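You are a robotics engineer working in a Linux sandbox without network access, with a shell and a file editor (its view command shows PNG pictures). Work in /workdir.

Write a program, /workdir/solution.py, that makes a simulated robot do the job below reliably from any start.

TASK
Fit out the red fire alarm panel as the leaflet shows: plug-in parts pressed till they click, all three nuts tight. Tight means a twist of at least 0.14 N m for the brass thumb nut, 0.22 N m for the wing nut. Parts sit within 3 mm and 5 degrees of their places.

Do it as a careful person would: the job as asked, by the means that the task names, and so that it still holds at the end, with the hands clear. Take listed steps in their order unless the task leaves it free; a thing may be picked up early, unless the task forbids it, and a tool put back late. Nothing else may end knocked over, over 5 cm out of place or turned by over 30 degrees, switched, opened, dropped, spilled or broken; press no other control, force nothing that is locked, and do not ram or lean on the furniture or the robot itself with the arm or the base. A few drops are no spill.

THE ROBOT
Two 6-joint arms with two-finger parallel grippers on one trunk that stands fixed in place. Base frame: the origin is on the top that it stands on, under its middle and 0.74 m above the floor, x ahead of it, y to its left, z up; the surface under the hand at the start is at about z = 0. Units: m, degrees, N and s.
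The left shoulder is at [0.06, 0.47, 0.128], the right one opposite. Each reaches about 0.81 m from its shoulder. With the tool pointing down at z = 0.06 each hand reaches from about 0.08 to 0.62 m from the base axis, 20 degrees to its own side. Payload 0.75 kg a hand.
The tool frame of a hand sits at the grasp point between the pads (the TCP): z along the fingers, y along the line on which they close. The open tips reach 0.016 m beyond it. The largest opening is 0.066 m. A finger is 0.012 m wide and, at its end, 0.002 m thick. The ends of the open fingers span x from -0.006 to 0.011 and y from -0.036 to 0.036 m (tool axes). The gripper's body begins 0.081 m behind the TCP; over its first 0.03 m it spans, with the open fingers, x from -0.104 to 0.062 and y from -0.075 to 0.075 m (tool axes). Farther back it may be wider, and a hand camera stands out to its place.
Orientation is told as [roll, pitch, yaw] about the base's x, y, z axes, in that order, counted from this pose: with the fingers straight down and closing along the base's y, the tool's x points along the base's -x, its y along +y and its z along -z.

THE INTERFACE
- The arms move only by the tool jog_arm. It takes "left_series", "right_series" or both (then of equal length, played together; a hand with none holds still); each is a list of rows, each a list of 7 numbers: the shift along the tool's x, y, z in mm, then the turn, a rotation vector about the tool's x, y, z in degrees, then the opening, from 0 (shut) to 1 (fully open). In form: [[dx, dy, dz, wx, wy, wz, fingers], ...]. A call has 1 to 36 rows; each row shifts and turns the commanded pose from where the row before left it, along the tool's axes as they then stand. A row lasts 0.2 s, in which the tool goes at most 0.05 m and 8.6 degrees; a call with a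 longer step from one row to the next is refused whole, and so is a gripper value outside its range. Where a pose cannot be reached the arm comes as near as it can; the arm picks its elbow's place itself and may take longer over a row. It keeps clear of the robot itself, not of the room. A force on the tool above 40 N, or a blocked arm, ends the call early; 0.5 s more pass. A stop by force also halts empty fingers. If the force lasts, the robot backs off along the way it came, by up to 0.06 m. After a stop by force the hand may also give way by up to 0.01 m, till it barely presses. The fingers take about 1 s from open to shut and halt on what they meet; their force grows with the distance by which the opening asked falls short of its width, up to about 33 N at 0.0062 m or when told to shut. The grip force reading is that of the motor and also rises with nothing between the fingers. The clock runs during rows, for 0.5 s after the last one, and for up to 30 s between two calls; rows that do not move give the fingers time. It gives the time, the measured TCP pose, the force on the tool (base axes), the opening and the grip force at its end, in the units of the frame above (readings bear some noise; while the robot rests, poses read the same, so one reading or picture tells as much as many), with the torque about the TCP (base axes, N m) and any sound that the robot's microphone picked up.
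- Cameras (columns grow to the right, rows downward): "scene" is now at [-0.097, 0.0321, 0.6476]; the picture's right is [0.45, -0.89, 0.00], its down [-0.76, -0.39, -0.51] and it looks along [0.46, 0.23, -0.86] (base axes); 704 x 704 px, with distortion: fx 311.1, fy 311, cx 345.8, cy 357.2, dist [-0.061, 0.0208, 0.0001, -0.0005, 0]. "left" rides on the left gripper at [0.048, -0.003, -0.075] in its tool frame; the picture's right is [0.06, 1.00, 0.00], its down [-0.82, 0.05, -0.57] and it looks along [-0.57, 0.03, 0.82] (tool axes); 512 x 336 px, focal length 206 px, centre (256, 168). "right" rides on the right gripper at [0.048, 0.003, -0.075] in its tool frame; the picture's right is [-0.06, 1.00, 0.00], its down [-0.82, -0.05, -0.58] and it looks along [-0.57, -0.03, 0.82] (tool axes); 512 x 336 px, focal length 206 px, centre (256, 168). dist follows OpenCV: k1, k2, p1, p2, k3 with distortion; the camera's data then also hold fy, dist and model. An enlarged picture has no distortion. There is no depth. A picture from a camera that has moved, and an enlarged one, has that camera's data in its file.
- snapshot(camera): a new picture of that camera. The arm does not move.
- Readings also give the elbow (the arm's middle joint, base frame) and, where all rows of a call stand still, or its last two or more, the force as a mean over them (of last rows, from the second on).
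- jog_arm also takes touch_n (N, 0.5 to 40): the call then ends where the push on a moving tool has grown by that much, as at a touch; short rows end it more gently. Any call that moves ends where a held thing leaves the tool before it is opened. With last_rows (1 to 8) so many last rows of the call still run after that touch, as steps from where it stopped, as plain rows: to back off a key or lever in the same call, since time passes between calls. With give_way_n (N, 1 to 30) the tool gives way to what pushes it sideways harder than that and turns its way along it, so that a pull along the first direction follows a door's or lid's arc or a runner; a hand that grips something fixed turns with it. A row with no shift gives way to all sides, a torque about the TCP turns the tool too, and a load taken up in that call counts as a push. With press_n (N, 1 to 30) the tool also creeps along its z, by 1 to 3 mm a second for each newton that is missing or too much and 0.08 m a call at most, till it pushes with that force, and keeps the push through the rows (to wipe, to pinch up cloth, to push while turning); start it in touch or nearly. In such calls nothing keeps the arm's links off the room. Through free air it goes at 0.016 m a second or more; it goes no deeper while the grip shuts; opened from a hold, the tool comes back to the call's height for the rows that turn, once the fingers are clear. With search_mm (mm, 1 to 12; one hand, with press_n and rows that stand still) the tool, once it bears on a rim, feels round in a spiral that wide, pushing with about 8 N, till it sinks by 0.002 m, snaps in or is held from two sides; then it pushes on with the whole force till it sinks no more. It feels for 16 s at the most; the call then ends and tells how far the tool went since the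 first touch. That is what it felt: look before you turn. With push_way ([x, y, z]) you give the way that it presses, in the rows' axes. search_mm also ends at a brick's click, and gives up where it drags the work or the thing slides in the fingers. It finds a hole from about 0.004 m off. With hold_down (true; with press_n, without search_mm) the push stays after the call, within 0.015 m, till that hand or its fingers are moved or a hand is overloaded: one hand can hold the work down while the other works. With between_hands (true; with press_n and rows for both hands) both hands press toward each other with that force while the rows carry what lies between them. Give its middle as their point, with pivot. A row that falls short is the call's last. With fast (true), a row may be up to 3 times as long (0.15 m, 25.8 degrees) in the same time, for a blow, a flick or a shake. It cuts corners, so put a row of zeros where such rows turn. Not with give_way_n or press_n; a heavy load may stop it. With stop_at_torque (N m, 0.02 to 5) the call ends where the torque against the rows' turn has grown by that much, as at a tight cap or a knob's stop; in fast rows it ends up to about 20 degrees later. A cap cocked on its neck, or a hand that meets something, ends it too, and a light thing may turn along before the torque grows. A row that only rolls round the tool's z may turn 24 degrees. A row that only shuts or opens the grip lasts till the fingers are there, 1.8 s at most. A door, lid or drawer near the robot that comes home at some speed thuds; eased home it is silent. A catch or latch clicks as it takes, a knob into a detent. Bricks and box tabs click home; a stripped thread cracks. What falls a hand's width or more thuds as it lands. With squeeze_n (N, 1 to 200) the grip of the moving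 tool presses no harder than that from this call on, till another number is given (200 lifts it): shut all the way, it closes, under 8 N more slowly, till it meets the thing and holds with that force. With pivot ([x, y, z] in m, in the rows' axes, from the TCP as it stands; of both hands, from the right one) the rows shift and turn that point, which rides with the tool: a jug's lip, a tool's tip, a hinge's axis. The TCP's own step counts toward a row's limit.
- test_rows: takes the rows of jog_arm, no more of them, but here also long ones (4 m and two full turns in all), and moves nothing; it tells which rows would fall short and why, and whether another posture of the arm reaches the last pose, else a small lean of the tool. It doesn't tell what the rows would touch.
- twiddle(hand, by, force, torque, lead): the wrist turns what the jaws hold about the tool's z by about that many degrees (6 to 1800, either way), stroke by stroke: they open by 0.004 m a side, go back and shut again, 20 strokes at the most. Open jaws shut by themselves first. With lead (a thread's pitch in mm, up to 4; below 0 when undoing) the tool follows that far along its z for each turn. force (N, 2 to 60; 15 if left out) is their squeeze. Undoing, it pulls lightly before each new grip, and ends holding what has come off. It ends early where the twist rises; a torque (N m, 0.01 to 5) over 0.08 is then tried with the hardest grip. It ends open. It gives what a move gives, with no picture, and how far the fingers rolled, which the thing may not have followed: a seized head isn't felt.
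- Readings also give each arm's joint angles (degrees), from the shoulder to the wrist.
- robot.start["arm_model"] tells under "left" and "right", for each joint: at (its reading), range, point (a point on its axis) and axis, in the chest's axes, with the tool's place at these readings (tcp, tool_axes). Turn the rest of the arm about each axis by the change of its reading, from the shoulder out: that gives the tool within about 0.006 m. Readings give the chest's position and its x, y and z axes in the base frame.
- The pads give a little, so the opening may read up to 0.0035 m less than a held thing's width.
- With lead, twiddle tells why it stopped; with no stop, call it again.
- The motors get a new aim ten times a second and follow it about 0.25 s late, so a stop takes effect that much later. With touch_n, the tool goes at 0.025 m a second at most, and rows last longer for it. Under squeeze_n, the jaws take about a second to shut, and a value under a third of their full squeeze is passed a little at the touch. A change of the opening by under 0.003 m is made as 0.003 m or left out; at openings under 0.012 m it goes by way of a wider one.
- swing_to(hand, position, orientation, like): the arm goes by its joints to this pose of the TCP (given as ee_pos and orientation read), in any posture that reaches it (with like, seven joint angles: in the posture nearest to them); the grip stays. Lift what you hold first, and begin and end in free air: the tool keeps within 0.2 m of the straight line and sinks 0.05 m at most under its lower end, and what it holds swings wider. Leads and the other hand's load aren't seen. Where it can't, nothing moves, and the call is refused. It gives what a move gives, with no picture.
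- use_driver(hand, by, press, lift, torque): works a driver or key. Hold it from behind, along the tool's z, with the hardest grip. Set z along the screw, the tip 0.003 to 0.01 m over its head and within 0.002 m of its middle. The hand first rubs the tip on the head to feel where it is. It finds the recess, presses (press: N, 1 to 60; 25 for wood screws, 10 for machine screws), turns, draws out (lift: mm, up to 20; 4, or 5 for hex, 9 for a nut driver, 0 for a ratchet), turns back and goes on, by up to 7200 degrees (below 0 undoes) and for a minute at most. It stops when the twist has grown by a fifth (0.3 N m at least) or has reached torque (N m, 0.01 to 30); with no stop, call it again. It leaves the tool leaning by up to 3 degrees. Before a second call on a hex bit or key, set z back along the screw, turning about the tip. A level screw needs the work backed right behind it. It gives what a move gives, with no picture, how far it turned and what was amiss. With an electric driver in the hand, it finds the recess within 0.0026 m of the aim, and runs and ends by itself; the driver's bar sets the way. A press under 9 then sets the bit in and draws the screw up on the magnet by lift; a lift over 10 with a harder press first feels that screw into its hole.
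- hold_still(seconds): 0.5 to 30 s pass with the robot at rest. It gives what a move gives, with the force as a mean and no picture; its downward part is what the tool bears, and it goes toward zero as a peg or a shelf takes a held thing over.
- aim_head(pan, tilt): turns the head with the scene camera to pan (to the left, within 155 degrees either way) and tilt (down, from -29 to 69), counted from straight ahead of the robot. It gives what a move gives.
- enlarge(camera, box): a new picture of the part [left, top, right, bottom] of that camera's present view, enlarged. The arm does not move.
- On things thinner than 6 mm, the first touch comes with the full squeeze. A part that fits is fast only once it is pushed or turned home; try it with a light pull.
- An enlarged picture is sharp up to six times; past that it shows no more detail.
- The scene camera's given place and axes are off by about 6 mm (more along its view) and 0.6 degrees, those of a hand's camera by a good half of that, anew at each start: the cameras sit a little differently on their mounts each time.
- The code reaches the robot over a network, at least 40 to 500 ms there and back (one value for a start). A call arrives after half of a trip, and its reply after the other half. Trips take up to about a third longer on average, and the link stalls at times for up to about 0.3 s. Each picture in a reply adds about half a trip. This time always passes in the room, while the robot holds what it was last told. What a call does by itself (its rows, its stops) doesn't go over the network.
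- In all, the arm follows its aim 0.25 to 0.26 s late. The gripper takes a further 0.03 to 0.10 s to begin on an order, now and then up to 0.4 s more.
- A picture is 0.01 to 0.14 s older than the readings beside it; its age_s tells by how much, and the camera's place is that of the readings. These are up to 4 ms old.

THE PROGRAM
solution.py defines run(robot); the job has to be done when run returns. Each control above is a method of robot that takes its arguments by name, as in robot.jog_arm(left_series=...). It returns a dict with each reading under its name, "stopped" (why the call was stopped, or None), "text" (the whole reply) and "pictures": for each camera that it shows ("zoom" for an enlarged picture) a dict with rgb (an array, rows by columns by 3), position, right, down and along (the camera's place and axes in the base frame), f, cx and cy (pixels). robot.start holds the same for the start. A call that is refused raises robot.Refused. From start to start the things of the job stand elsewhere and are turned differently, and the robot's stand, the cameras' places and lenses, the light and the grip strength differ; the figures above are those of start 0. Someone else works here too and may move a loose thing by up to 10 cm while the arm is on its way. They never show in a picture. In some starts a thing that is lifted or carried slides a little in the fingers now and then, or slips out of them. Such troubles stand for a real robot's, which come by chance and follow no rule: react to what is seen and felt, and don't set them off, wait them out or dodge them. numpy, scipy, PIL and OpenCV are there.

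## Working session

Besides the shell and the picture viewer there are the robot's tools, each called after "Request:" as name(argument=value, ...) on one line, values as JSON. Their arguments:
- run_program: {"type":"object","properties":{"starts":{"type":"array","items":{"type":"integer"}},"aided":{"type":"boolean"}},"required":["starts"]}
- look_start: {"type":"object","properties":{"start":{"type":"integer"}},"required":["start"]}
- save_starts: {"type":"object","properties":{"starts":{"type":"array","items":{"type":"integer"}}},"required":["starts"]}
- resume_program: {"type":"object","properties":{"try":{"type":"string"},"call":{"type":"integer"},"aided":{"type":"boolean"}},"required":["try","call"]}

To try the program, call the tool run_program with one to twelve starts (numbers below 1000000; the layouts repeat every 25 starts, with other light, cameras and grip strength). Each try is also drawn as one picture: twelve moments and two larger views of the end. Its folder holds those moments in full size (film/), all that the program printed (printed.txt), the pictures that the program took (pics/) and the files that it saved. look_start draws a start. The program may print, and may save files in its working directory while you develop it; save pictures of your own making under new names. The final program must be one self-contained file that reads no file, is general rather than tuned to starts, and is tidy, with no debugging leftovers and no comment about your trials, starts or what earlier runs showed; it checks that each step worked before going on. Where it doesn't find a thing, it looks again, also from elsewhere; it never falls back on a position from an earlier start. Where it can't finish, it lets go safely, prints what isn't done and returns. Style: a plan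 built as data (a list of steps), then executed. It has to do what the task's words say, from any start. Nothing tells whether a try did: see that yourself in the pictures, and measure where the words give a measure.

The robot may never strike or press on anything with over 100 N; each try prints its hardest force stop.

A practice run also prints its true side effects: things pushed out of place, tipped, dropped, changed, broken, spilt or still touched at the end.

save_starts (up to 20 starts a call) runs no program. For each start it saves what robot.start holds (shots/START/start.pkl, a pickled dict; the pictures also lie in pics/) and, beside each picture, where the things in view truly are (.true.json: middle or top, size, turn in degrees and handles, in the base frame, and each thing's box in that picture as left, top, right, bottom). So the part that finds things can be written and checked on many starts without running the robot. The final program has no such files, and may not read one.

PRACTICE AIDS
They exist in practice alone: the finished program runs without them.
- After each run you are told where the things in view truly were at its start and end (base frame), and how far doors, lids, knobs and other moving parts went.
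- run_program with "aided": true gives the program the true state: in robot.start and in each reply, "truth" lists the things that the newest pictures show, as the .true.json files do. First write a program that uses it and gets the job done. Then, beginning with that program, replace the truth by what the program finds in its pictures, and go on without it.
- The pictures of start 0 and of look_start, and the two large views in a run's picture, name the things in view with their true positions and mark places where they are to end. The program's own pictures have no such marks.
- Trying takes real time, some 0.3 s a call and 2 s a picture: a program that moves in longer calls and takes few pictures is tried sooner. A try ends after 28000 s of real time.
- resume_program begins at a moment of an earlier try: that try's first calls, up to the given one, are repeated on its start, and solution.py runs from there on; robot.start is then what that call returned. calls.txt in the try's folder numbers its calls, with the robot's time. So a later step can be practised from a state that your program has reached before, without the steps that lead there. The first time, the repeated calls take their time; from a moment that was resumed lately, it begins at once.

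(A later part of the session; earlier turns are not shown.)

```bash
cd /workdir; cat src/c_models.py
```

```text
# ---------------------------------------------------------------------------
# The things of the job. A part's origin is the middle of its underside as it sits in the panel.
# ---------------------------------------------------------------------------

RED, PINK, BLACK, SLATE = (150, 40, 38), (170, 85, 85), (24, 22, 24), (62, 62, 65)
WHITE, GREY, STEEL, BRASS = (215, 215, 215), (128, 132, 136), (110, 105, 105), (150, 115, 30)
ORANGE, BLUE, YELLOW, GREEN = (205, 100, 30), (50, 100, 190), (200, 160, 30), (45, 115, 65)
UNLINED = dict(rims=(False, False), sides=False)
TOP_RIM = dict(rims=(False, True), sides=False)

STUDS = ((-114, 79), (74, 7))
PINS = ((-114, 3), (74, 71))
TALL_STUD = (-32, -62)

UPRIGHT, ON_FRONT, ON_SIDE, ON_HEAD = np.eye(4), turn(x=90 * DEG), turn(y=90 * DEG), turn(x=180 * DEG)


def spans(rows):
    """Middles and half sizes of boxes given as (x from, x to, y from, y to, z from, z to) in millimetres."""
    ends = np.array(rows, float).reshape(-1, 3, 2) * MM
    return np.c_[ends.mean(2), np.abs(ends[..., 1] - ends[..., 0]) / 2]


def span(x, y, length, width, low, high):
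    return x - length / 2, x + length / 2, y - width / 2, y + width / 2, low, high


class Kind:
    """What all things of one sort share.

    tint: brightness, red less green and green less blue, against the bench's, and how much the first may vary.
    hull: the boxes that it fills. turns: how many times it looks alike in a full turn about its z.
    rests: the ways it may lie, the usual one first. grips: (axis, width, spots) by which it may be held.
    marks: solids that tell the faces of a plain block apart."""

    def __init__(self, name, solids, tint, hull=None, turns=1, rests=(UPRIGHT,), grips=(), marks=(), spacing=1.5):
        self.name, self.tint, self.turns, self.rests, self.grips = name, np.array(tint), turns, rests, grips
        self.shape = Shape(solids, spacing)
        self.marked = Shape([*solids[:1], *marks], spacing) if marks else None
        self.middle, self.size = self.shape.middle, self.shape.size
        self.hull = np.r_[self.middle, self.size / 2][None] if hull is None else spans(hull)
        self.likenesses = np.array([turn(z=2 * math.pi * i / turns) for i in range(turns)])
        self.corners = np.vstack([solid.corners for solid in solids])

    def resting(self, axes, x, y, ground):
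        """The pose with these axes whose middle is over a spot, and whose lowest corner is on the ground."""
        R = axes[:3, :3]
        return pose(np.r_[(x, y) - (R @ self.middle)[:2], ground - (self.corners @ R[2]).min()], R)


def finger_solids(opening, margin=0.0):
    solids = []
    for side in (-1, 1):
        def section(z, back, front, thick):
            inner = opening / 2 + 0.1 + (16 - z) * 0.095
            corners = ((back - margin, -margin), (front + margin, -margin),
                       (front + margin, thick + margin), (back - margin, thick + margin))
            return [(x, side * (inner + y), z) for x, y in corners]
        tip, knee = section(16 + margin, -1, 9.1, 1.7), section(-34, -18.3, 19, 18.85)
        solids.append(Solid(tip, knee, BLACK, rims=(True, False), sides=(0, 2)))
        if margin:
            solids += [Solid(knee, section(-48, -22, 31, 22), BLACK),
                       Solid(section(-48, -22, 31, 22), section(-62, -24, 31, 22), BLACK)]
    return solids


@functools.lru_cache(maxsize=None)
def finger_screen(opening):
    return Shape(finger_solids(opening, 1.0), 50)


def case_kind():
    solids = collar(0, 0, 300, 220, 1, 29.8, 3, RED, bevel=1.2, sides=(1, 2)) + box(0, 0, 296, 216, 0, 6, PINK, **UNLINED)
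    hull = [span(0, 0, 300, 220, 0, 6), span(*TALL_STUD, 6, 6, 6, 84), span(113, -60, 27, 39.5, 6, 42),
            *(span(x, 0, 3, 220, 0, 30) for x in (-148.5, 148.5)), *(span(0, y, 300, 3, 0, 30) for y in (-108.5, 108.5)),
            span(-32, -62, 213, 32, 6, 16), span(118, 52, 46, 88, 6, 16)]
    for x, y in itertools.product((-55, 15), (13, 73)):
        solids += rod(x, y, 8.2, 6, 16.2, (STEEL, WHITE), corners=16, **TOP_RIM)
    for places, top, tip, taper in ((STUDS, 27.1, 3.3, 1), (PINS, 24.3, 2.4, 4)):
        for x, y in places:
            solids += rod(x, y, 11.2, 6, 16.2, ((90, 25, 10), BRASS), corners=6, start=30 * DEG, **TOP_RIM)
            solids += rod(x, y, 4.8, 16.2, top - taper, STEEL, corners=12, **UNLINED)
            solids += rod(x, y, 4.8, top - taper, top, (STEEL, WHITE), tip=tip, corners=8, **TOP_RIM)
            hull.append(span(x, y, 5, 5, 6, top))
    solids += rod(*TALL_STUD, 5.4, 6, 70, RED, corners=16, **UNLINED)
    solids += rod(*TALL_STUD, 6, 70, 83, STEEL, corners=16, rims=(False, False))
    solids += rod(*TALL_STUD, 6, 83, 84, (STEEL, WHITE), tip=4.2, corners=12, **TOP_RIM)
    for x in (-87, 23):
        solids += collar(x, -62, 102.9, 31.9, 6, 16, 2.8, (BLACK, SLATE))
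    solids += collar(118, 52, 46.1, 88.1, 6, 15.9, 3.5, ((140, 65, 62), (170, 170, 170)), lead=1.7, sides=(1, 2))
    solids += box(113, -60, 27.2, 39.5, 6, 36.1, (BLACK, SLATE)) + collar(113, -60, 26.4, 38.8, 36.1, 42.1, 2, (BLACK, SLATE))
    return Kind("case", solids, (-0.35, 0.81, 0.04, 0.3), hull, spacing=2.5)


def board_kind():
    solids = box(0, 0, 210, 99.8, 0, 2, ((40, 100, 55), (70, 125, 85)), sides=False)
    hull = [span(0, 0, 210, 100, 0, 2), span(0, 0, 30, 20, 2, 28), span(60, -32, 27, 27, 2, 7)]
    for x, y in STUDS + PINS:
        solids += rod(x + 20, y - 43, 6.4, 1.9, 2.02, (50, 50, 50), corners=12, **TOP_RIM)
    sockets = [(x, 36, 28.8, 17.8, 10, 2.15, colour, 0.9) for x, colour in zip((-57, -19, 19, 57), (ORANGE, BLUE, YELLOW, WHITE))]
    sockets += [(x, -8, 9.8, 49.8, 12, 2.7, WHITE, 1.45) for x in (-76, -42)]
    sockets += [(x, 2, 19.65, 24.65, 8, 2.1, ((45, 45, 47), (95, 95, 98)), 1) for x in (42, 74)]
    sockets += [(x, -36, 28.6, 14.6, 9, 2, (BLACK, SLATE), 1) for x in (-12, 24)]
    for x, y, length, width, top, wall, colour, lead in sockets:
        solids += collar(x, y, length, width, 2, top, wall, colour, lead)
        hull.append(span(x, y, length, width, 2, top))
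    solids += ring(60, -32, 27, 2, 7.2, 2.2, WHITE, 1)
    for i in range(-3, 4):
        solids += box(i * 28 / 6, 0, 2, 20, 2, 28, ((15, 15, 15), (50, 50, 52)))
    solids += box(0, 0, 29.8, 19.8, 2, 5, (15, 15, 15), **UNLINED)
    return Kind("circuit board", solids, (-0.5, -0.42, 0.27, 0.4), hull, spacing=2.0,
                grips=((0, 30, ((0, 0, 14),)), (1, 20, ((0, 0, 14),))))


def mat_kind():
    solids, hull = box(0, 0, 216, 268, 0, 6, (75, 78, 82), 1), [span(0, 0, 216, 268, 0, 6)]
    pockets = [(x, -99, 28.4, 17, 11) for x in (-78, -26, 26, 78)] + [(x, -41, 28.4, 14, 11) for x in (26, 78)]
    for x, y, length, width, top in pockets + [(x, 75, 8.6, 49.7, 15.7) for x in (-78, -26)]:
        solids += collar(x, y, length, width, 6, top, 1.5, (BLACK, SLATE))
        hull.append(span(x, y, length, width, 6, top))
    return Kind("mat", solids, (-0.44, -0.03, -0.05, 0.12), hull, spacing=4.0)


def stand_hull(x, y, width):
    """Steps that cover a leaflet stand whose lower edge is at x, y; it leans back towards +y."""
    return [(x - width / 2, x + width / 2, y + 0.54 * z - 4, y + 200, z, z + 15) for z in range(0, 270, 15)]


def leaflet_kind():
    lower_part = Solid(oblong(0, 1.5, 420, 3, 1), oblong(0, 55.5, 420, 3, 101), (190, 190, 185), rims=(True, False))
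    return Kind("leaflet", [lower_part], (0.25, 0.06, 0.08, 0.2), stand_hull(0, 0, 430), spacing=4.0)


def neighbour_kind():
    """The job next door, known by its green block: with it go a bin, a smoke alarm, a tray and a leaflet stand."""
    solids = box(0, 0, 98, 55, 0, 12, (160, 185, 135)) + box(0, 0, 60, 22, 11, 12.1, WHITE, **TOP_RIM)
    hull = [span(0, 0, 100, 58, 0, 13), span(12, -107, 66, 96, 0, 33), span(170, -59, 140, 140, 0, 62),
            span(95, -59, 30, 30, 0, 10), span(335, -77, 110, 110, 0, 25), *stand_hull(171, 112, 440)]
    return Kind("neighbour", solids, (0.25, -0.06, 0.24, 0.15), hull, spacing=3.0)


def plug_kind(name, colour, tint):
    marks = []
    for x in (-7.6, 0, 7.6):
        marks += rod(x, 0, 4.4, 20, 21.05, STEEL, corners=12) + box(x, -6.05, 4.4, 1, 11, 15.5, BLACK)
    return Kind(name + " plug", box(0, 0, 24, 13, 0, 21, colour, 1), tint, rests=(ON_FRONT, UPRIGHT, ON_SIDE), marks=marks,
                grips=((0, 24, ((0, 0, 6), (0, 0, 10.5), (0, 0, 14))), (1, 13, ((0, 0, 7), (0, 0, 14))), (2, 21, ((0, 0, 10.5),))))


def thumb_nut_kind():
    solids = rod(0, 0, 19.8, 4, 14.5, BRASS) + rod(0, 0, 10.3, 0, 4, BRASS, corners=16)
    solids += rod(0, 0, 5.5, -0.02, 14.52, (40, 30, 10), corners=12, sides=False)
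    return Kind("thumb nut", solids, (-0.2, 0.21, 0.74, 0.6), turns=24, rests=(UPRIGHT, ON_FRONT, ON_HEAD),
                grips=((0, 20, ((0, 0, 9),)), (2, 14.5, ((0, 0, 7.25),))))


def wing_nut_kind():
    solids = rod(0, 0, 15, 0, 8.2, STEEL, corners=20) + rod(0, 0, 7, -0.02, 8.22, (40, 40, 40), corners=12, sides=False)
    wing = ((7.5, 0.5), (18, 8.7), (17.4, 16.5), (15.2, 18), (9, 16.7), (4.8, 7))
    solids += [Solid(*([(side * x, y, z) for x, z in wing] for y in (-1.5, 1.5)), STEEL, 0.6) for side in (-1, 1)]
    hull = [span(0, 0, 15, 15, 0, 8), span(-13, 0, 10, 3, 3, 18), span(13, 0, 10, 3, 3, 18)]
    rests = (ON_FRONT, *(turn(y=a * DEG) @ ON_FRONT for a in (-20, 20)), turn(x=115 * DEG), UPRIGHT)
    return Kind("wing nut", solids, (-0.15, -0.03, -0.01, 0.5), hull, 2, rests, spacing=1.0,
                grips=((0, 36, ((0, 0, 12.5),)), (1, 15, ((0, 0, 5),)), (2, 8, ((0, 0, 4),))))


def display_kind():
    solids = box(0, 0, 48.2, 64, 8, 22, WHITE, 0.6) + box(0, 0, 43.3, 59.2, 21, 22.1, (45, 45, 47), **TOP_RIM)
    solids += box(0, 19.1, 37.1, 14.6, 21, 22.2, (130, 180, 125), **TOP_RIM) + box(0, -32, 40, 0.4, 12, 20, GREEN)
    for y, colour in ((2.4, (200, 55, 50)), (-8.9, YELLOW), (-20.2, (50, 170, 85))):
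        solids += rod(-14.1, y, 7.4, 21, 22.2, colour, corners=10, **TOP_RIM)
    solids += box(0, 0, 22, 34, 0, 8, BLACK, **UNLINED)
    return Kind("display", solids, (-0.2, 0, 0.02, 0.7), [span(0, 0, 48, 64, 8, 22), span(0, 0, 22, 34, 0, 8)], spacing=2.0,
                grips=((0, 48, ((0, 0, 14), (0, -18, 14), (0, 18, 14))),))


def supply_kind():
    solids = box(0, 0, 37.8, 79.8, 0, 46.2, (130, 132, 132), 0.5)
    for i in range(-4, 5):
        solids += box(0, 7.5 * i, 26, 2.8, 45, 46.3, (50, 50, 50), **TOP_RIM)
    return Kind("power supply", solids, (-0.1, -0.03, 0, 0.5), turns=2, rests=(UPRIGHT, ON_SIDE), spacing=2.5,
                grips=((0, 38, ((0, 0, 29), (0, -20, 29), (0, 20, 29))),))


def strap_kind():
    solids = box(0, 0, 140, 32.6, 9, 12, YELLOW, 0.4) + rod(0, 0, 7.4, 11, 12.05, (40, 35, 15), corners=12, **TOP_RIM)
    solids += box(0, -14.8, 140, 3, 0, 9, YELLOW, 0.4) + box(0, 14.8, 140, 3, 0, 9, YELLOW, 0.4)
    return Kind("strap", solids, (-0.04, 0.17, 0.94, 0.3), turns=2, spacing=2.0,
                grips=((1, 33, tuple((x, 0, 6) for x in (-55, -28, 0, 28, 55))),))


CASE, BOARD, MAT, LEAFLET, NEIGHBOUR = case_kind(), board_kind(), mat_kind(), leaflet_kind(), neighbour_kind()
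THUMB_NUT, WING_NUT, DISPLAY, SUPPLY, STRAP = thumb_nut_kind(), wing_nut_kind(), display_kind(), supply_kind(), strap_kind()
ORANGE_PLUG = plug_kind("orange", ORANGE, (-0.12, 0.58, 0.64, 0.3))
BLUE_PLUG = plug_kind("blue", BLUE, (-0.17, -0.38, -0.5, 0.3))
YELLOW_PLUG = plug_kind("yellow", YELLOW, (0.07, 0.18, 0.97, 0.25))
WHITE_PLUG = plug_kind("white", WHITE, (0.48, 0.03, 0.03, 0.15))
CARD = Kind("card", box(0, 0, 4.2, 44, 0, 40, (35, 70, 135), 0.7) + box(0, 0, 5.8, 18, 20.2, 32, BLACK),
            (-0.6, -0.33, -0.42, 0.5), [span(0, 0, 4.2, 44, 0, 40)], 2, (UPRIGHT, ON_SIDE),
            ((0, 4, ((0, 0, 26), *((0, y, z) for y in (-15, 15) for z in (12, 31)))), (1, 44, ((0, 0, 18), (0, 0, 30)))))
RELAY = Kind("relay", box(0, 0, 15, 20, 0, 24, GREY, 0.8), (0.1, -0.03, -0.04, 0.18), None, 2, (ON_SIDE, ON_FRONT, UPRIGHT),
             ((1, 20, ((0, 0, 6), (0, 0, 12), (0, 0, 16))), (0, 15, ((0, 0, 7), (0, 0, 15))), (2, 24, ((0, 0, 12),))),
             box(0, 0, 9, 12, 23, 24.05, WHITE))
FUSE = Kind("fuse", box(0, 0, 24, 10, 0, 20, (190, 45, 40), 0.8), (-0.27, 0.97, 0.05, 0.35), None, 2, (ON_FRONT, UPRIGHT, ON_SIDE),
            ((0, 24, ((0, 0, 6), (0, 0, 10), (0, 0, 13.5))), (1, 10, ((0, 0, 7), (0, 0, 13.5))), (2, 20, ((0, 0, 10),))),
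            box(0, 0, 17, 4, 19, 20.05, WHITE))
BUZZER = Kind("buzzer", rod(0, 0, 22, 0, 16, (BLACK, SLATE), bevel=0.8) + rod(0, 0, 4.3, 15, 16.05, WHITE, corners=16, **TOP_RIM),
              (-0.67, 0, -0.03, 0.2), None, 24, (UPRIGHT, ON_FRONT), ((0, 22, ((0, 0, 10.5),)), (2, 16, ((0, 0, 8),))),
              rod(0, 0, 4.3, 15, 16.05, WHITE, corners=12))
BATTERY = Kind("battery", box(0, 0, 96, 25, 0, 62, (45, 45, 50), 0.6), (-0.9, -0.03, -0.04, 0.3), None, 2, (UPRIGHT, ON_FRONT),
               ((1, 25, ((0, 0, 42), (-20, 0, 42), (20, 0, 42))),), spacing=3.0)
```

```bash
cd /workdir; cat src/d_vision.py src/i_survey.py dev/t_survey.py
```

```text
# ---------------------------------------------------------------------------
# Vision: shapes are matched to the edges of pictures.
# ---------------------------------------------------------------------------

def tone(rgb):
    """Colours on a scale where equal ratios look about equally far apart."""
    return np.log(np.asarray(rgb, np.float32) + np.float32(22))


def edge_maps(tones, faint):
    """How much edge there is in each of eight directions; a slope as small as faint counts half."""
    gx, gy = cv2.Scharr(tones, -1, 1, 0) / 32, cv2.Scharr(tones, -1, 0, 1) / 32
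    xx, xy, yy = (gx * gx).sum(2), (gx * gy).sum(2), (gy * gy).sum(2)
    strength = np.hypot(xx - yy, 2 * xy)
    strength = strength / (strength + np.float32(faint) ** 2)
    angle = np.arctan2(2 * xy, xx - yy)
    maps = [strength * np.maximum(np.cos(angle - np.float32(k * math.pi / 4)), 0) ** 2 for k in range(8)]
    return [cv2.GaussianBlur(m, (0, 0), 0.7) for m in maps]


def camera_pose(picture):
    axes = np.stack([picture["right"], picture["down"], picture["along"]], 1)
    return pose(picture["position"], Rotation.from_matrix(axes).as_matrix())


class View:
    """A picture without distortion, its camera's pose, and (shape, pose) pairs that may hide things in it."""

    def __init__(self, picture, T=None, screens=()):
        self.rgb = np.asarray(picture["rgb"])
        self.height, self.width = self.rgb.shape[:2]
        self.f = picture["f"]
        self.centre = np.array([picture["cx"], picture["cy"]]) - 0.5
        self.T = camera_pose(picture) if T is None else T
        self.screens = list(screens)
        self.reading = None
        self.slopes = {}

    def tones(self):
        return cv2.GaussianBlur(tone(self.rgb), (0, 0), 0.8)

    def grain(self):
        steps = np.linalg.norm(self.tones[::4, 2::4] - self.tones[::4, :-2:4], axis=2) / 2
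        return max(float(np.median(steps)), 0.003)

    def pixels(self, points):
        q = (np.asarray(points) - self.T[:3, 3]) @ self.T[:3, :3]
        return self.centre + self.f * q[..., :2] / np.maximum(q[..., 2:], 1e-3)

    def depth(self, points):
        return (np.asarray(points) - self.T[:3, 3]) @ self.T[:3, 2]

    def rays(self, pixels):
        flat = (np.asarray(pixels) - self.centre) / self.f
        return np.concatenate([flat, np.ones_like(flat[..., :1])], -1) @ self.T[:3, :3].T

    def on_level(self, pixels, z):
        rays = self.rays(pixels)
        return self.T[:3, 3] + rays * ((z - self.T[2, 3]) / rays[..., 2:])

    def inside(self, pixels, margin=3):
        return ((pixels > margin) & (pixels < np.array([self.width, self.height]) - 1 - margin)).all(-1)

    def sample(self, image, pixels):
        grid = np.asarray(pixels, np.float32)
        grid = grid if grid.ndim == 3 else grid[:, None]
        values = cv2.remap(image, grid[..., 0], grid[..., 1], cv2.INTER_LINEAR, borderMode=cv2.BORDER_REPLICATE)
        return values if np.ndim(pixels) == 3 else values[:, 0]

    def cast(self, pixels, bodies):
        """What each pixel would show: depth, number of the body and of its solid, colour and face normal."""
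        count = len(pixels)
        depth, which, part = np.full(count, 9.0), np.full(count, -1), np.full(count, -1)
        colour, normal = np.zeros((count, 3)), np.zeros((count, 3))
        rays = self.rays(pixels)
        for number, (shape, T) in enumerate(bodies):
            corners = apply(T, shape.boxes)
            spots = self.pixels(corners)
            low, high = spots.min(1), spots.max(1)
            ray, solid = np.nonzero((pixels[:, :1] > low[:, 0]) & (pixels[:, :1] < high[:, 0])
                                    & (pixels[:, 1:] > low[:, 1]) & (pixels[:, 1:] < high[:, 1]))
            if not len(ray):
                continue
            eye = apply(inverse(T), self.T[:3, 3])
            outside = (shape.planes[..., :3] @ eye + shape.planes[..., 3])[solid]
            rate = np.einsum("ijk,ik->ij", shape.planes[solid, :, :3], rays[ray] @ T[:3, :3])
            reach = -outside / np.where(np.abs(rate) < 1e-9, 1e-9, rate)
            entering = np.where(rate <= -1e-9, reach, -9.0)
            face, near = entering.argmax(1), entering.max(1)
            hit = (near < np.where(rate > -1e-9, reach, 9.0).min(1)) & (near > 0) & (near < depth[ray])
            order = np.flatnonzero(hit)[np.argsort(-near[hit])]
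            ray, solid = ray[order], solid[order]
            depth[ray], which[ray], part[ray] = near[order], number, solid
            colour[ray] = shape.colours[solid, face[order]]
            normal[ray] = shape.planes[solid, face[order], :3] @ T[:3, :3].T
        return depth, which, part, colour, normal

    def slope(self, scale):
        """The edge maps at a reduced size."""
        if scale not in self.slopes:
            small = cv2.resize(self.tones, None, fx=1 / scale, fy=1 / scale, interpolation=cv2.INTER_AREA)
            self.slopes = {scale: edge_maps(small, 0.012 + 2.5 * self.grain / scale)}
        return self.slopes[scale]


class Outline:
    """The edge points of a shape that a view should show, with the change of colour across each."""

    def __init__(self, view, shape, T, others=(), most=700):
        R = T[:3, :3]
        eye = apply(inverse(T), view.T[:3, 3])
        sight = unit(eye - shape.points)
        front_a, front_b = (sight * shape.face_a).sum(1) > 0, (sight * shape.face_b).sum(1) > 0
        bend = (shape.face_a * shape.face_b).sum(1)
        points = apply(T, shape.points)
        pixels = view.pixels(points)
        wanted = (front_a ^ front_b) | (front_a & front_b & (bend < 0.9))
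        wanted &= view.inside(pixels) & (view.depth(points) > 0.02) & (np.abs((sight * shape.along).sum(1)) < 0.97)
        index = np.flatnonzero(wanted)
        if len(index) > 2 * most:
            index = index[np.linspace(0, len(index) - 1, 2 * most).astype(int)]
        points, pixels = points[index], pixels[index]
        along = unit(view.pixels(points + shape.along[index] @ R.T * 1e-4) - pixels)
        across = np.c_[-along[:, 1], along[:, 0]]
        bodies = [(shape, T), *others, *view.screens]
        probes = np.vstack([pixels - 1.3 * across, pixels + 1.3 * across, pixels])
        depth, which, _, colour, normal = (a.reshape(3, len(index), *a.shape[1:]) for a in view.cast(probes, bodies))
        own = view.depth(points)
        shown = (depth[2] > own - 0.4 * MM) & (depth[:2] > own * (1 - 8 / view.f) - MM).all(0)
        shown &= (which <= len(others)).all(0)
        shades = tone(colour * (0.62 + 0.38 * np.clip(normal[..., 2:], -0.5, 1)))
        change = shades[1] - shades[0]
        bare = (which[:2] < 0).any(0)
        hue = shades - shades.mean(2, keepdims=True)
        change[bare] = (hue[1] - hue[0])[bare]
        shown &= bare | (np.abs(change).max(1) > 0.01) | ((normal[0] * normal[1]).sum(1) < 0.9)
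        shown &= (which[:2] >= 0).any(0)
        index = index[shown]
        outward = unit(shape.face_a[index] + shape.face_b[index])
        limb = unit(np.cross(sight[index], shape.along[index]))
        limb *= np.sign((limb * outward).sum(1))[:, None]
        bulge = np.where((front_a ^ front_b)[index, None], limb, outward)
        inward = (shape.face_a[index] + shape.face_b[index]) / np.maximum(1 + bend[index, None], 0.5)
        self.index = index
        self.points = apply(T, shape.points[index] + shape.bevel[index, None] * (bulge - inward))
        self.pixels, self.across, self.change = view.pixels(self.points), across[shown], change[shown]
        self.weight = np.where(bare | (np.abs(change).max(1) > 0.2), 1.0, 0.6)[shown]
        self.view = view

    def measure(self, reach):
        """Finds the picture's edges across each point, up to so many pixels away."""
        view = self.view
        steps = np.arange(-reach - 2, reach + 3.0)
        line = self.pixels[:, None] + steps[:, None] * self.across[:, None]
        side = 1.5 * self.across[:, None, ::-1] * (1, -1)
        profile = sum(view.sample(view.tones, line + k * side) for k in (-1, 0, 1)) / 3
        slope = (profile[:, 2:] - profile[:, :-2]) / 2
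        size = np.linalg.norm(slope, axis=2)
        before, here, after = size[:, :-2], size[:, 1:-1], size[:, 2:]
        peak = (here > before) & (here >= after)
        self.offsets = steps[2:-2] + np.clip(0.5 * (after - before) / np.maximum(2 * here - before - after, 1e-6), -1, 1)
        agree = (slope[:, 1:-1] * unit(self.change)[:, None]).sum(2) / (here + 1e-6)
        trust = 0.95 * np.minimum(np.linalg.norm(self.change, axis=1) / 0.7, 1)[:, None]
        clear = here ** 2 / (here ** 2 + (0.006 + 2 * view.grain) ** 2) * (0.6 + 0.4 * here / (here + 0.1))
        self.votes = peak * clear * (1 - trust * np.clip(0.6 - agree, 0, 1))

    def rates(self, about):
        """Pixels across the edge for each of the six parts of a step of the shape."""
        view = self.view
        flat = (self.pixels - view.centre) / view.f
        push = np.c_[self.across, -(flat * self.across).sum(1)] @ view.T[:3, :3].T
        push *= (view.f / view.depth(self.points))[:, None]
        return np.c_[push, np.cross(self.points - about, push)]

    def match(self, moved, spread):
        """The likeliest edge offset for each point, and the faith in it."""
        odds = self.votes * np.exp(-0.5 * ((self.offsets - moved[:, None]) / spread) ** 2)
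        total = odds.sum(1)
        return (odds * self.offsets).sum(1) / (total + 1e-9), self.weight * total / (total + 0.25)

    def agreement(self, moved, spread=1.0):
        return (self.votes * np.exp(-0.5 * ((self.offsets - moved[:, None]) / spread) ** 2)).max(1)


def doubt(position, angle, axes=None):
    """The stiffness that holds a fit to its guess, from the likely errors along and about each axis."""
    stiffness = np.diag(1 / np.r_[np.broadcast_to(position, 3), np.broadcast_to(angle, 3)] ** 2)
    frame = np.kron(np.eye(2), np.eye(3) if axes is None else axes[:3, :3])
    return frame @ stiffness @ frame.T


class Fit:
    """A pose found in pictures: score is the share of the expected edges that are there."""

    def __init__(self, T, score=0.0, count=0, stiffness=None):
        self.T, self.score, self.count, self.stiffness = T, score, count, stiffness


def refine(views, shape, T, stiffness, others=(), spreads=(3.0, 1.5, 0.9), guess=None):
    """Moves a shape (or one shape for each view) till its edges lie on those of the views."""
    guess = T if guess is None else guess
    shapes = shape if isinstance(shape, list) else [shape] * len(views)
    fit = Fit(T)
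    for spread in spreads:
        outlines = [o for o in (Outline(v, s, T, others) for v, s in zip(views, shapes)) if len(o.points)]
        if sum(len(o.points) for o in outlines) < 8:
            return Fit(T)
        for outline in outlines:
            outline.measure(int(2.5 * spread + 2))
        rates = [o.rates(T[:3, 3]) for o in outlines]
        step, away = np.zeros(6), difference(T, guess)
        for _ in range(5):
            seen, pull = np.zeros((6, 6)), -stiffness @ away
            for outline, J in zip(outlines, rates):
                offset, faith = outline.match(J @ step, spread)
                faith = faith / (0.5 + spread) ** 2
                seen, pull = seen + (J.T * faith) @ J, pull + J.T @ (faith * offset)
            step = np.linalg.solve(seen + stiffness, pull)
        T = nudged(T, step)
        weights = np.concatenate([o.weight for o in outlines])
        agree = np.concatenate([o.agreement(J @ step) for o, J in zip(outlines, rates)])
        fit = Fit(T, float(agree @ weights / weights.sum()), len(weights), seen)
    return fit


def search(view, shape, poses, reach, others=(), grain=0.7 * MM, keep=3, level=True):
    """Slides each pose over the view by up to reach; gives the best few as (score, pose)."""
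    found = []
    for T in poses:
        middle = apply(T, shape.middle)
        size = view.f / max(float(view.depth(middle)), 0.02)
        scale = int(np.clip(round(grain * size), 1, 10))
        outline = Outline(view, shape, T, others, most=160)
        if len(outline.points) < 8:
            continue
        maps = view.slope(scale)
        span = max(1, int(reach * size / scale))
        spots = np.rint((outline.pixels + 0.5) / scale - 0.5).astype(int)
        ways = np.rint(np.arctan2(outline.across[:, 1], outline.across[:, 0]) * 8 / math.pi).astype(int) % 8
        total = np.zeros((2 * span + 1, 2 * span + 1), np.float32)
        height, width = maps[0].shape
        for (u, v), way, weight in zip(spots, ways, outline.weight):
            left, top = max(u - span, 0), max(v - span, 0)
            patch = maps[way][top:min(v + span + 1, height), left:min(u + span + 1, width)]
            top, left = top - v + span, left - u + span
            total[top:top + patch.shape[0], left:left + patch.shape[1]] += np.float32(weight) * patch
        total /= outline.weight.sum()
        for _ in range(min(keep, 2)):
            v, u = np.unravel_index(total.argmax(), total.shape)
            pixel = view.pixels(middle) + scale * np.array([u - span, v - span])
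            there = view.on_level(pixel, middle[2]) if level else view.T[:3, 3] + view.rays(pixel) * view.depth(middle)
            found.append((float(total[v, u]), pose(there - middle) @ T))
            total[max(v - 3, 0):v + 4, max(u - 3, 0):u + 4] = 0
    return sorted(found, key=lambda f: -f[0])[:keep]


# ---------------------------------------------------------------------------
# Finding things: pictures are laid onto a map of the bench, on which colour and edges tell where to look closer.
# ---------------------------------------------------------------------------

SUPPORTS = (MAT, CASE, BOARD)
ROBOT_BLOCKS = blocks(np.eye(4), spans([span(5, 0, 100, 100, 0, 15), span(-5, 0, 70, 66, 0, 700)]
                                       + [span(60, y, *size) for y in (-470, 470)
                                          for size in ((204, 130, 0, 12), (130, 204, 0, 12), (124, 124, 0, 100))]))


class Thing:
    """One thing on the bench. T is its pose, or None while that is not known."""

    def __init__(self, kind):
        self.kind, self.T = kind, None
        self.way_up_known, self.fitted = False, False
        self.holder, self.grasp = None, None

    @property
    def middle(self):
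        return apply(self.T, self.kind.middle)

    @property
    def body(self):
        return self.kind.shape, self.T

    @property
    def blocks(self):
        return blocks(self.T, self.kind.hull)


def placed(things):
    return [thing for thing in things if thing.T is not None and not thing.holder]


def bodies_near(things, point, reach=0.07):
    return [t.body for t in placed(things) if norm(t.middle - point) < reach + norm(t.kind.size) / 2]


def ground_at(things, point):
    """The height of what a loose part at this spot would lie on."""
    levels = [0.0]
    for thing in placed(things):
        if thing.kind in SUPPORTS and (np.abs(apply(inverse(thing.T), point)[:2]) < thing.kind.hull[0, 3:5]).all():
            levels.append(thing.T[2, 3] + 2 * thing.kind.hull[0, 5])
    return max(levels)


class Survey:
    CELL, LEVEL, CORNER, CELLS = 1.5 * MM, 0.01, np.array([-0.02, -0.64]), (489, 999)
    GOOD, SURE = 0.33, 0.52

    def __init__(self, views, things):
        self.views, self.things = views, things
        self.points = self.point(np.moveaxis(np.indices(self.CELLS, np.float32), 0, -1))
        self.source, margin = np.full(self.CELLS, -1, np.int8), np.zeros(self.CELLS, np.float32)
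        tones = np.zeros((*self.CELLS, 3), np.float32)
        for i, view in enumerate(views):
            pixels = view.pixels(self.points)
            inside = np.minimum(pixels, np.array([view.width, view.height]) - 1 - pixels).min(2)
            better = (inside > margin) & (view.depth(self.points) > 0.03)
            tones[better], margin[better], self.source[better] = view.sample(view.tones, pixels)[better], inside[better], i
        self.seen = cv2.erode((self.source >= 0).astype(np.uint8), np.ones((5, 5))) > 0
        self.edges = edge_maps(tones, 0.012 + views[0].grain)
        bare = self.seen & ~self.covered(placed(things)) & (np.abs(self.points[..., 0] - 0.3) < 0.25)
        self.bench = np.median(tones[bare if bare.any() else self.seen], axis=0)
        self.tints, self.ringed = self.tint(tones), None

    def point(self, cells):
        flat = self.CORNER.astype(np.float32) + np.float32(self.CELL) * cells
        return np.concatenate([flat, np.full_like(flat[..., :1], self.LEVEL)], -1)

    def tint(self, tones):
        return (tones - self.bench) @ np.array([[1 / 3, 1, 0], [1 / 3, -1, 1], [1 / 3, 0, -1]], np.float32)

    def paint(self, outlines, filled):
        """The cells onto which the cameras see these sets of points."""
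        result = np.zeros(self.CELLS, bool)
        for i, view in enumerate(self.views):
            mask, eye = np.zeros(self.CELLS, np.uint8), view.T[:3, 3]
            for points in outlines:
                flat = eye + (points - eye) * ((eye[2] - self.LEVEL) / np.maximum(eye[2] - points[:, 2:], 0.05))
                cells = np.rint((flat[:, :2] - self.CORNER) / self.CELL).astype(np.int32)
                if filled:
                    cv2.fillConvexPoly(mask, cv2.convexHull(cells[:, ::-1]), 1)
                else:
                    mask[tuple(cells[((cells >= 0) & (cells < self.CELLS)).all(1)].T)] = 1
            result |= (self.source == i) & (mask if filled else cv2.dilate(mask, np.ones((4, 4)))).astype(bool)
        return result

    def covered(self, things):
        return self.paint(corners_of(np.vstack([ROBOT_BLOCKS, *(thing.blocks for thing in things)])), True)

    def enclosure(self):
        """How far each cell is ringed, at the distance of a small part's outline, by edges of no known thing."""
        unknown = ~self.paint([apply(t.T, t.kind.shape.points) for t in placed(self.things) if t.kind in SUPPORTS], False)
        sides = []
        for k, edges in enumerate(self.edges):
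            way = np.array([math.cos(k * math.pi / 8), math.sin(k * math.pi / 8)])

            def stroke(start, end):
                ends = (tuple(int(round(v)) for v in 11 + at) for at in (start, end))
                return cv2.line(np.zeros((23, 23), np.uint8), *ends, 1)

            along = stroke(3 * way[::-1] * (1, -1), 3 * way[::-1] * (-1, 1))[8:15, 8:15].astype(np.float32)
            edges = cv2.filter2D(edges * (unknown & self.seen), -1, along / along.sum())
            sides.append([cv2.dilate(edges, stroke(4 * sign * way, 10.5 * sign * way), borderValue=0) for sign in (-1, 1)])
        rings = [(sum(four) - np.maximum.reduce(four)) / 3 for four in (sides[k] + sides[k + 4] for k in range(4))]
        return cv2.GaussianBlur(np.maximum.reduce(rings), (0, 0), 2)

    @staticmethod
    def likeness(kind, tints):
        leeway = np.array([kind.tint[3], *[0.06 + 0.17 * norm(kind.tint[1:3])] * 2], np.float32)
        return np.exp(-0.5 * (((tints - kind.tint[:3].astype(np.float32)) / leeway) ** 2).sum(-1))

    def cue(self, kind, free):
        """For each cell, how likely a thing of this kind is there, and for a flat one how it would be turned."""
        alike = self.likeness(kind, self.tints)
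        if kind.size.max() < CARD.size.max():
            self.ringed = self.enclosure() if self.ringed is None else self.ringed
            return np.sqrt(np.abs(cv2.blur(alike, (9, 9)))) * (self.ringed + 0.03), None
        if kind in (SUPPLY, DISPLAY):
            return cv2.blur(np.sqrt(alike) * np.maximum.reduce(self.edges) * free, (25, 25)), None
        if kind in (BATTERY, CARD):
            return cv2.GaussianBlur(alike * free, (0, 0), kind.size.max() / 5 / self.CELL), None
        coarse = cv2.resize(np.sqrt(alike) * free, None, fx=1 / 3, fy=1 / 3, interpolation=cv2.INTER_AREA)
        half = kind.size[:2] * (1, 2.8 if kind is LEAFLET else 1) / 2
        reach = int(norm(half + 0.02) / self.CELL / 3)
        grid = np.moveaxis(np.indices((2 * reach + 1,) * 2) - reach, 0, -1) * 3 * self.CELL
        yaws, matches = np.arange(0, 180, 4) * DEG, []
        for yaw in yaws:
            beyond = (np.abs(grid @ turn(z=yaw)[:2, :2]) - half).max(2)
            template = (beyond < 0) - 1.0 * ((beyond > 0) & (beyond < 0.02))
            matches.append(cv2.filter2D(coarse, -1, template.astype(np.float32), borderType=cv2.BORDER_CONSTANT))
        return tuple(cv2.resize(m, self.CELLS[::-1], interpolation=cv2.INTER_NEAREST)
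                     for m in (np.max(matches, 0), yaws[np.argmax(matches, 0)]))

    def best_views(self, point):
        return sorted(self.views, key=lambda v: -np.min([p := v.pixels(point), (v.width, v.height) - p]))

    def settle(self, kind, T, others):
        """Fits a thing from a rough pose; its score counts edges and colour."""
        radius = norm(kind.size) / 2
        views = self.best_views(apply(T, kind.middle))[:1 if radius < 0.1 else 2]
        tips = 4 * DEG if kind is BOARD or radius < 0.045 else 0.4 * DEG
        stiffness = doubt((0.01, 0.01, 6 * MM if kind is BOARD else 1.5 * MM), (tips, tips, 0.2))
        fit = refine(views, kind.shape, T, stiffness, others, (4, 2.2, 1.3) if radius < 0.06 else (9, 5, 2.5, 1.3))
        spots = apply(fit.T, kind.middle + kind.size * np.random.default_rng(0).uniform(-0.45, 0.45, (150, 3)))
        pixels = views[0].pixels(spots)
        pixels = pixels[views[0].inside(pixels)]
        pixels = pixels[views[0].cast(pixels, [(kind.shape, fit.T), *others])[1] == 0]
        alike = self.likeness(kind, self.tint(views[0].sample(views[0].tones, pixels))) if len(pixels) > 20 else [0]
        fit.score *= min(1.0, float(np.percentile(alike, 75)) / 0.5) ** 0.5
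        return fit

    def locate(self, kind, spot, view, rests, yaw=None):
        """The best fit of a thing near a spot of the map, lying in any of these ways."""
        others = [] if kind in SUPPORTS else bodies_near(self.things, spot)
        radius, poses = norm(kind.size) / 2, []
        for rest in rests:
            ground = 8 * MM if kind is BOARD else 0 if yaw is not None else ground_at(self.things, spot)
            height = apply(kind.resting(rest, 0, 0, ground), kind.middle)[2]
            x, y, _ = view.on_level(view.pixels(spot), min(height, 0.015) if kind in SUPPORTS else height)
            whole = 360 / max(kind.turns if abs(rest[2, 2]) > 0.9 else 1, 2 if kind.marked else 1)
            if yaw is None:
                yaws = np.arange(0, whole, 15 if radius < 0.03 else 10) * DEG
            else:
                yaws = yaw + np.add.outer(np.arange(0, whole, 180), (-3, 0, 3)).ravel() * DEG
            poses += [kind.resting(turn(z=a) @ rest, x, y, ground) for a in yaws]
        reach = min(8 * MM + 0.35 * radius, 0.03)
        starts = search(view, kind.shape, poses, reach, others, max(0.9 * MM, radius / 40), keep=4 if yaw is None else 2)
        starts = [T for score, T in starts if score > 0.8 * starts[0][0]]
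        if kind is BOARD:
            starts = [T @ turn(y=a * DEG) for T in starts[:1] for a in (0, 7, -7)] + starts[1:]
        return max((self.settle(kind, T, others) for T in starts), key=lambda f: f.score, default=Fit(None))

    def confirm(self, thing):
        """Checks that a thing is still about where it was; forgets its place if it is not."""
        kind, view, T, thing.T = thing.kind, self.best_views(thing.middle)[0], thing.T, None
        others = [] if kind in SUPPORTS else bodies_near(self.things, T[:3, 3])
        starts = search(view, kind.shape, [T], 5 * MM + 0.06 * kind.size.max(), others, 1.2 * MM, keep=1)
        fit = self.settle(kind, starts[0][1], others) if starts else Fit(None)
        if fit.score > self.GOOD:
            thing.T = fit.T

    def find(self, missing, anywhere=False):
        """Looks for things of one kind where and how they mostly lie, or else in every way."""
        kind, missing, doubtful = missing[0].kind, list(missing), []
        beneath = () if kind in SUPPORTS else SUPPORTS if anywhere else (MAT,)
        free = self.seen & ~self.covered([t for t in placed(self.things) if t.kind not in beneath])
        rests = kind.rests if anywhere or kind in (THUMB_NUT, WING_NUT) else kind.rests[:1]
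        cue, yaws = self.cue(kind, free)
        cue = cue * free

        def accept(fit):
            middle = apply(fit.T, kind.middle)
            if missing and all(t.kind in SUPPORTS or norm(t.middle - middle) > 0.014 for t in placed(self.things)):
                thing = missing.pop()
                thing.T, thing.way_up_known = fit.T, not kind.marked
                cue[self.covered([thing])] = 0

        self.log = []
        for _ in range(len(missing) + (8 if anywhere else 4)):
            cell = np.unravel_index(cue.argmax(), cue.shape)
            if not missing or cue[cell] <= 0:
                break
            cv2.circle(cue, (int(cell[1]), int(cell[0])), int(max(0.25 * kind.size.max(), 0.012) / self.CELL), 0, -1)
            fit = self.locate(kind, self.points[cell].astype(float), self.views[self.source[cell]], rests,
                              None if yaws is None else yaws[cell])
            self.log.append(round(float(fit.score), 2))
            if fit.score > self.SURE:
                accept(fit)
            elif fit.score > self.GOOD:
                doubtful.append(fit)
        for fit in sorted(doubtful, key=lambda f: -f.score):
            accept(fit)
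exec(open('/workdir/dev/models2.py').read())
extra=pickle.load(open('/workdir/dev/extra.pkl','rb'))
ORDER=[(CASE,1),(NEIGHBOUR,1),(LEAFLET,1),(BOARD,1),(MAT,1),(STRAP,1),(BATTERY,2),(DISPLAY,1),(SUPPLY,1),(CARD,2),(ORANGE_PLUG,1),(BLUE_PLUG,1),(YELLOW_PLUG,1),(FUSE,2),(THUMB_NUT,2),(WHITE_PLUG,1),(BUZZER,1),(RELAY,2),(WING_NUT,1)]
NAME={'case':'red panel case','circuit board':'main circuit board','battery':'standby battery','strap':'yellow battery strap','card':'blue zone card','relay':'grey relay','fuse':'red fuse carrier','neighbour':'used'}
out={}
for k in map(int,sys.argv[1:]):
    V,truth,case=survey_views(k);V=[v for v in V if v.tag=='tile'];things=[Thing(kd) for kd,n in ORDER for _ in range(n)]
    t0=time.time();S=Survey(V,things);s=f'{k} init {time.time()-t0:.1f} '
    for kd,n in ORDER:
        t=time.time();S.find([th for th in things if th.kind is kd]);nm=NAME.get(kd.name,kd.name.replace(' plug',' terminal plug'))
        ref=[np.array(x['centre']) for x in truth if x['name']==nm] or extra[k].get(nm,[]);tol=.005 if any(x['name']==nm for x in truth) else .022
        err=[min([norm((th.middle-r)[:2]) for r in ref] or [0]) if th.T is not None else 9 for th in things if th.kind is kd]
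        if kd is LEAFLET and things[2].T is not None: s+=f'L{np.round(things[2].T[:2,3],3)} {heading(things[2].T)/DEG:.0f} '
        if max(err)>tol or len(S.log)>n or time.time()-t>2: s+=f'| {kd.name}{"!!" if max(err)>tol else ""} {np.round(np.array(err)*1000).tolist()} {[float(x) for x in S.log]} {time.time()-t:.1f}s '
    print(s,f'total {time.time()-t0:.1f}');out[k]=[(th.kind.name,th.T) for th in things]
    pickle.dump(out[k],open(f'/workdir/tmp/found{k}.pkl','wb'))
```

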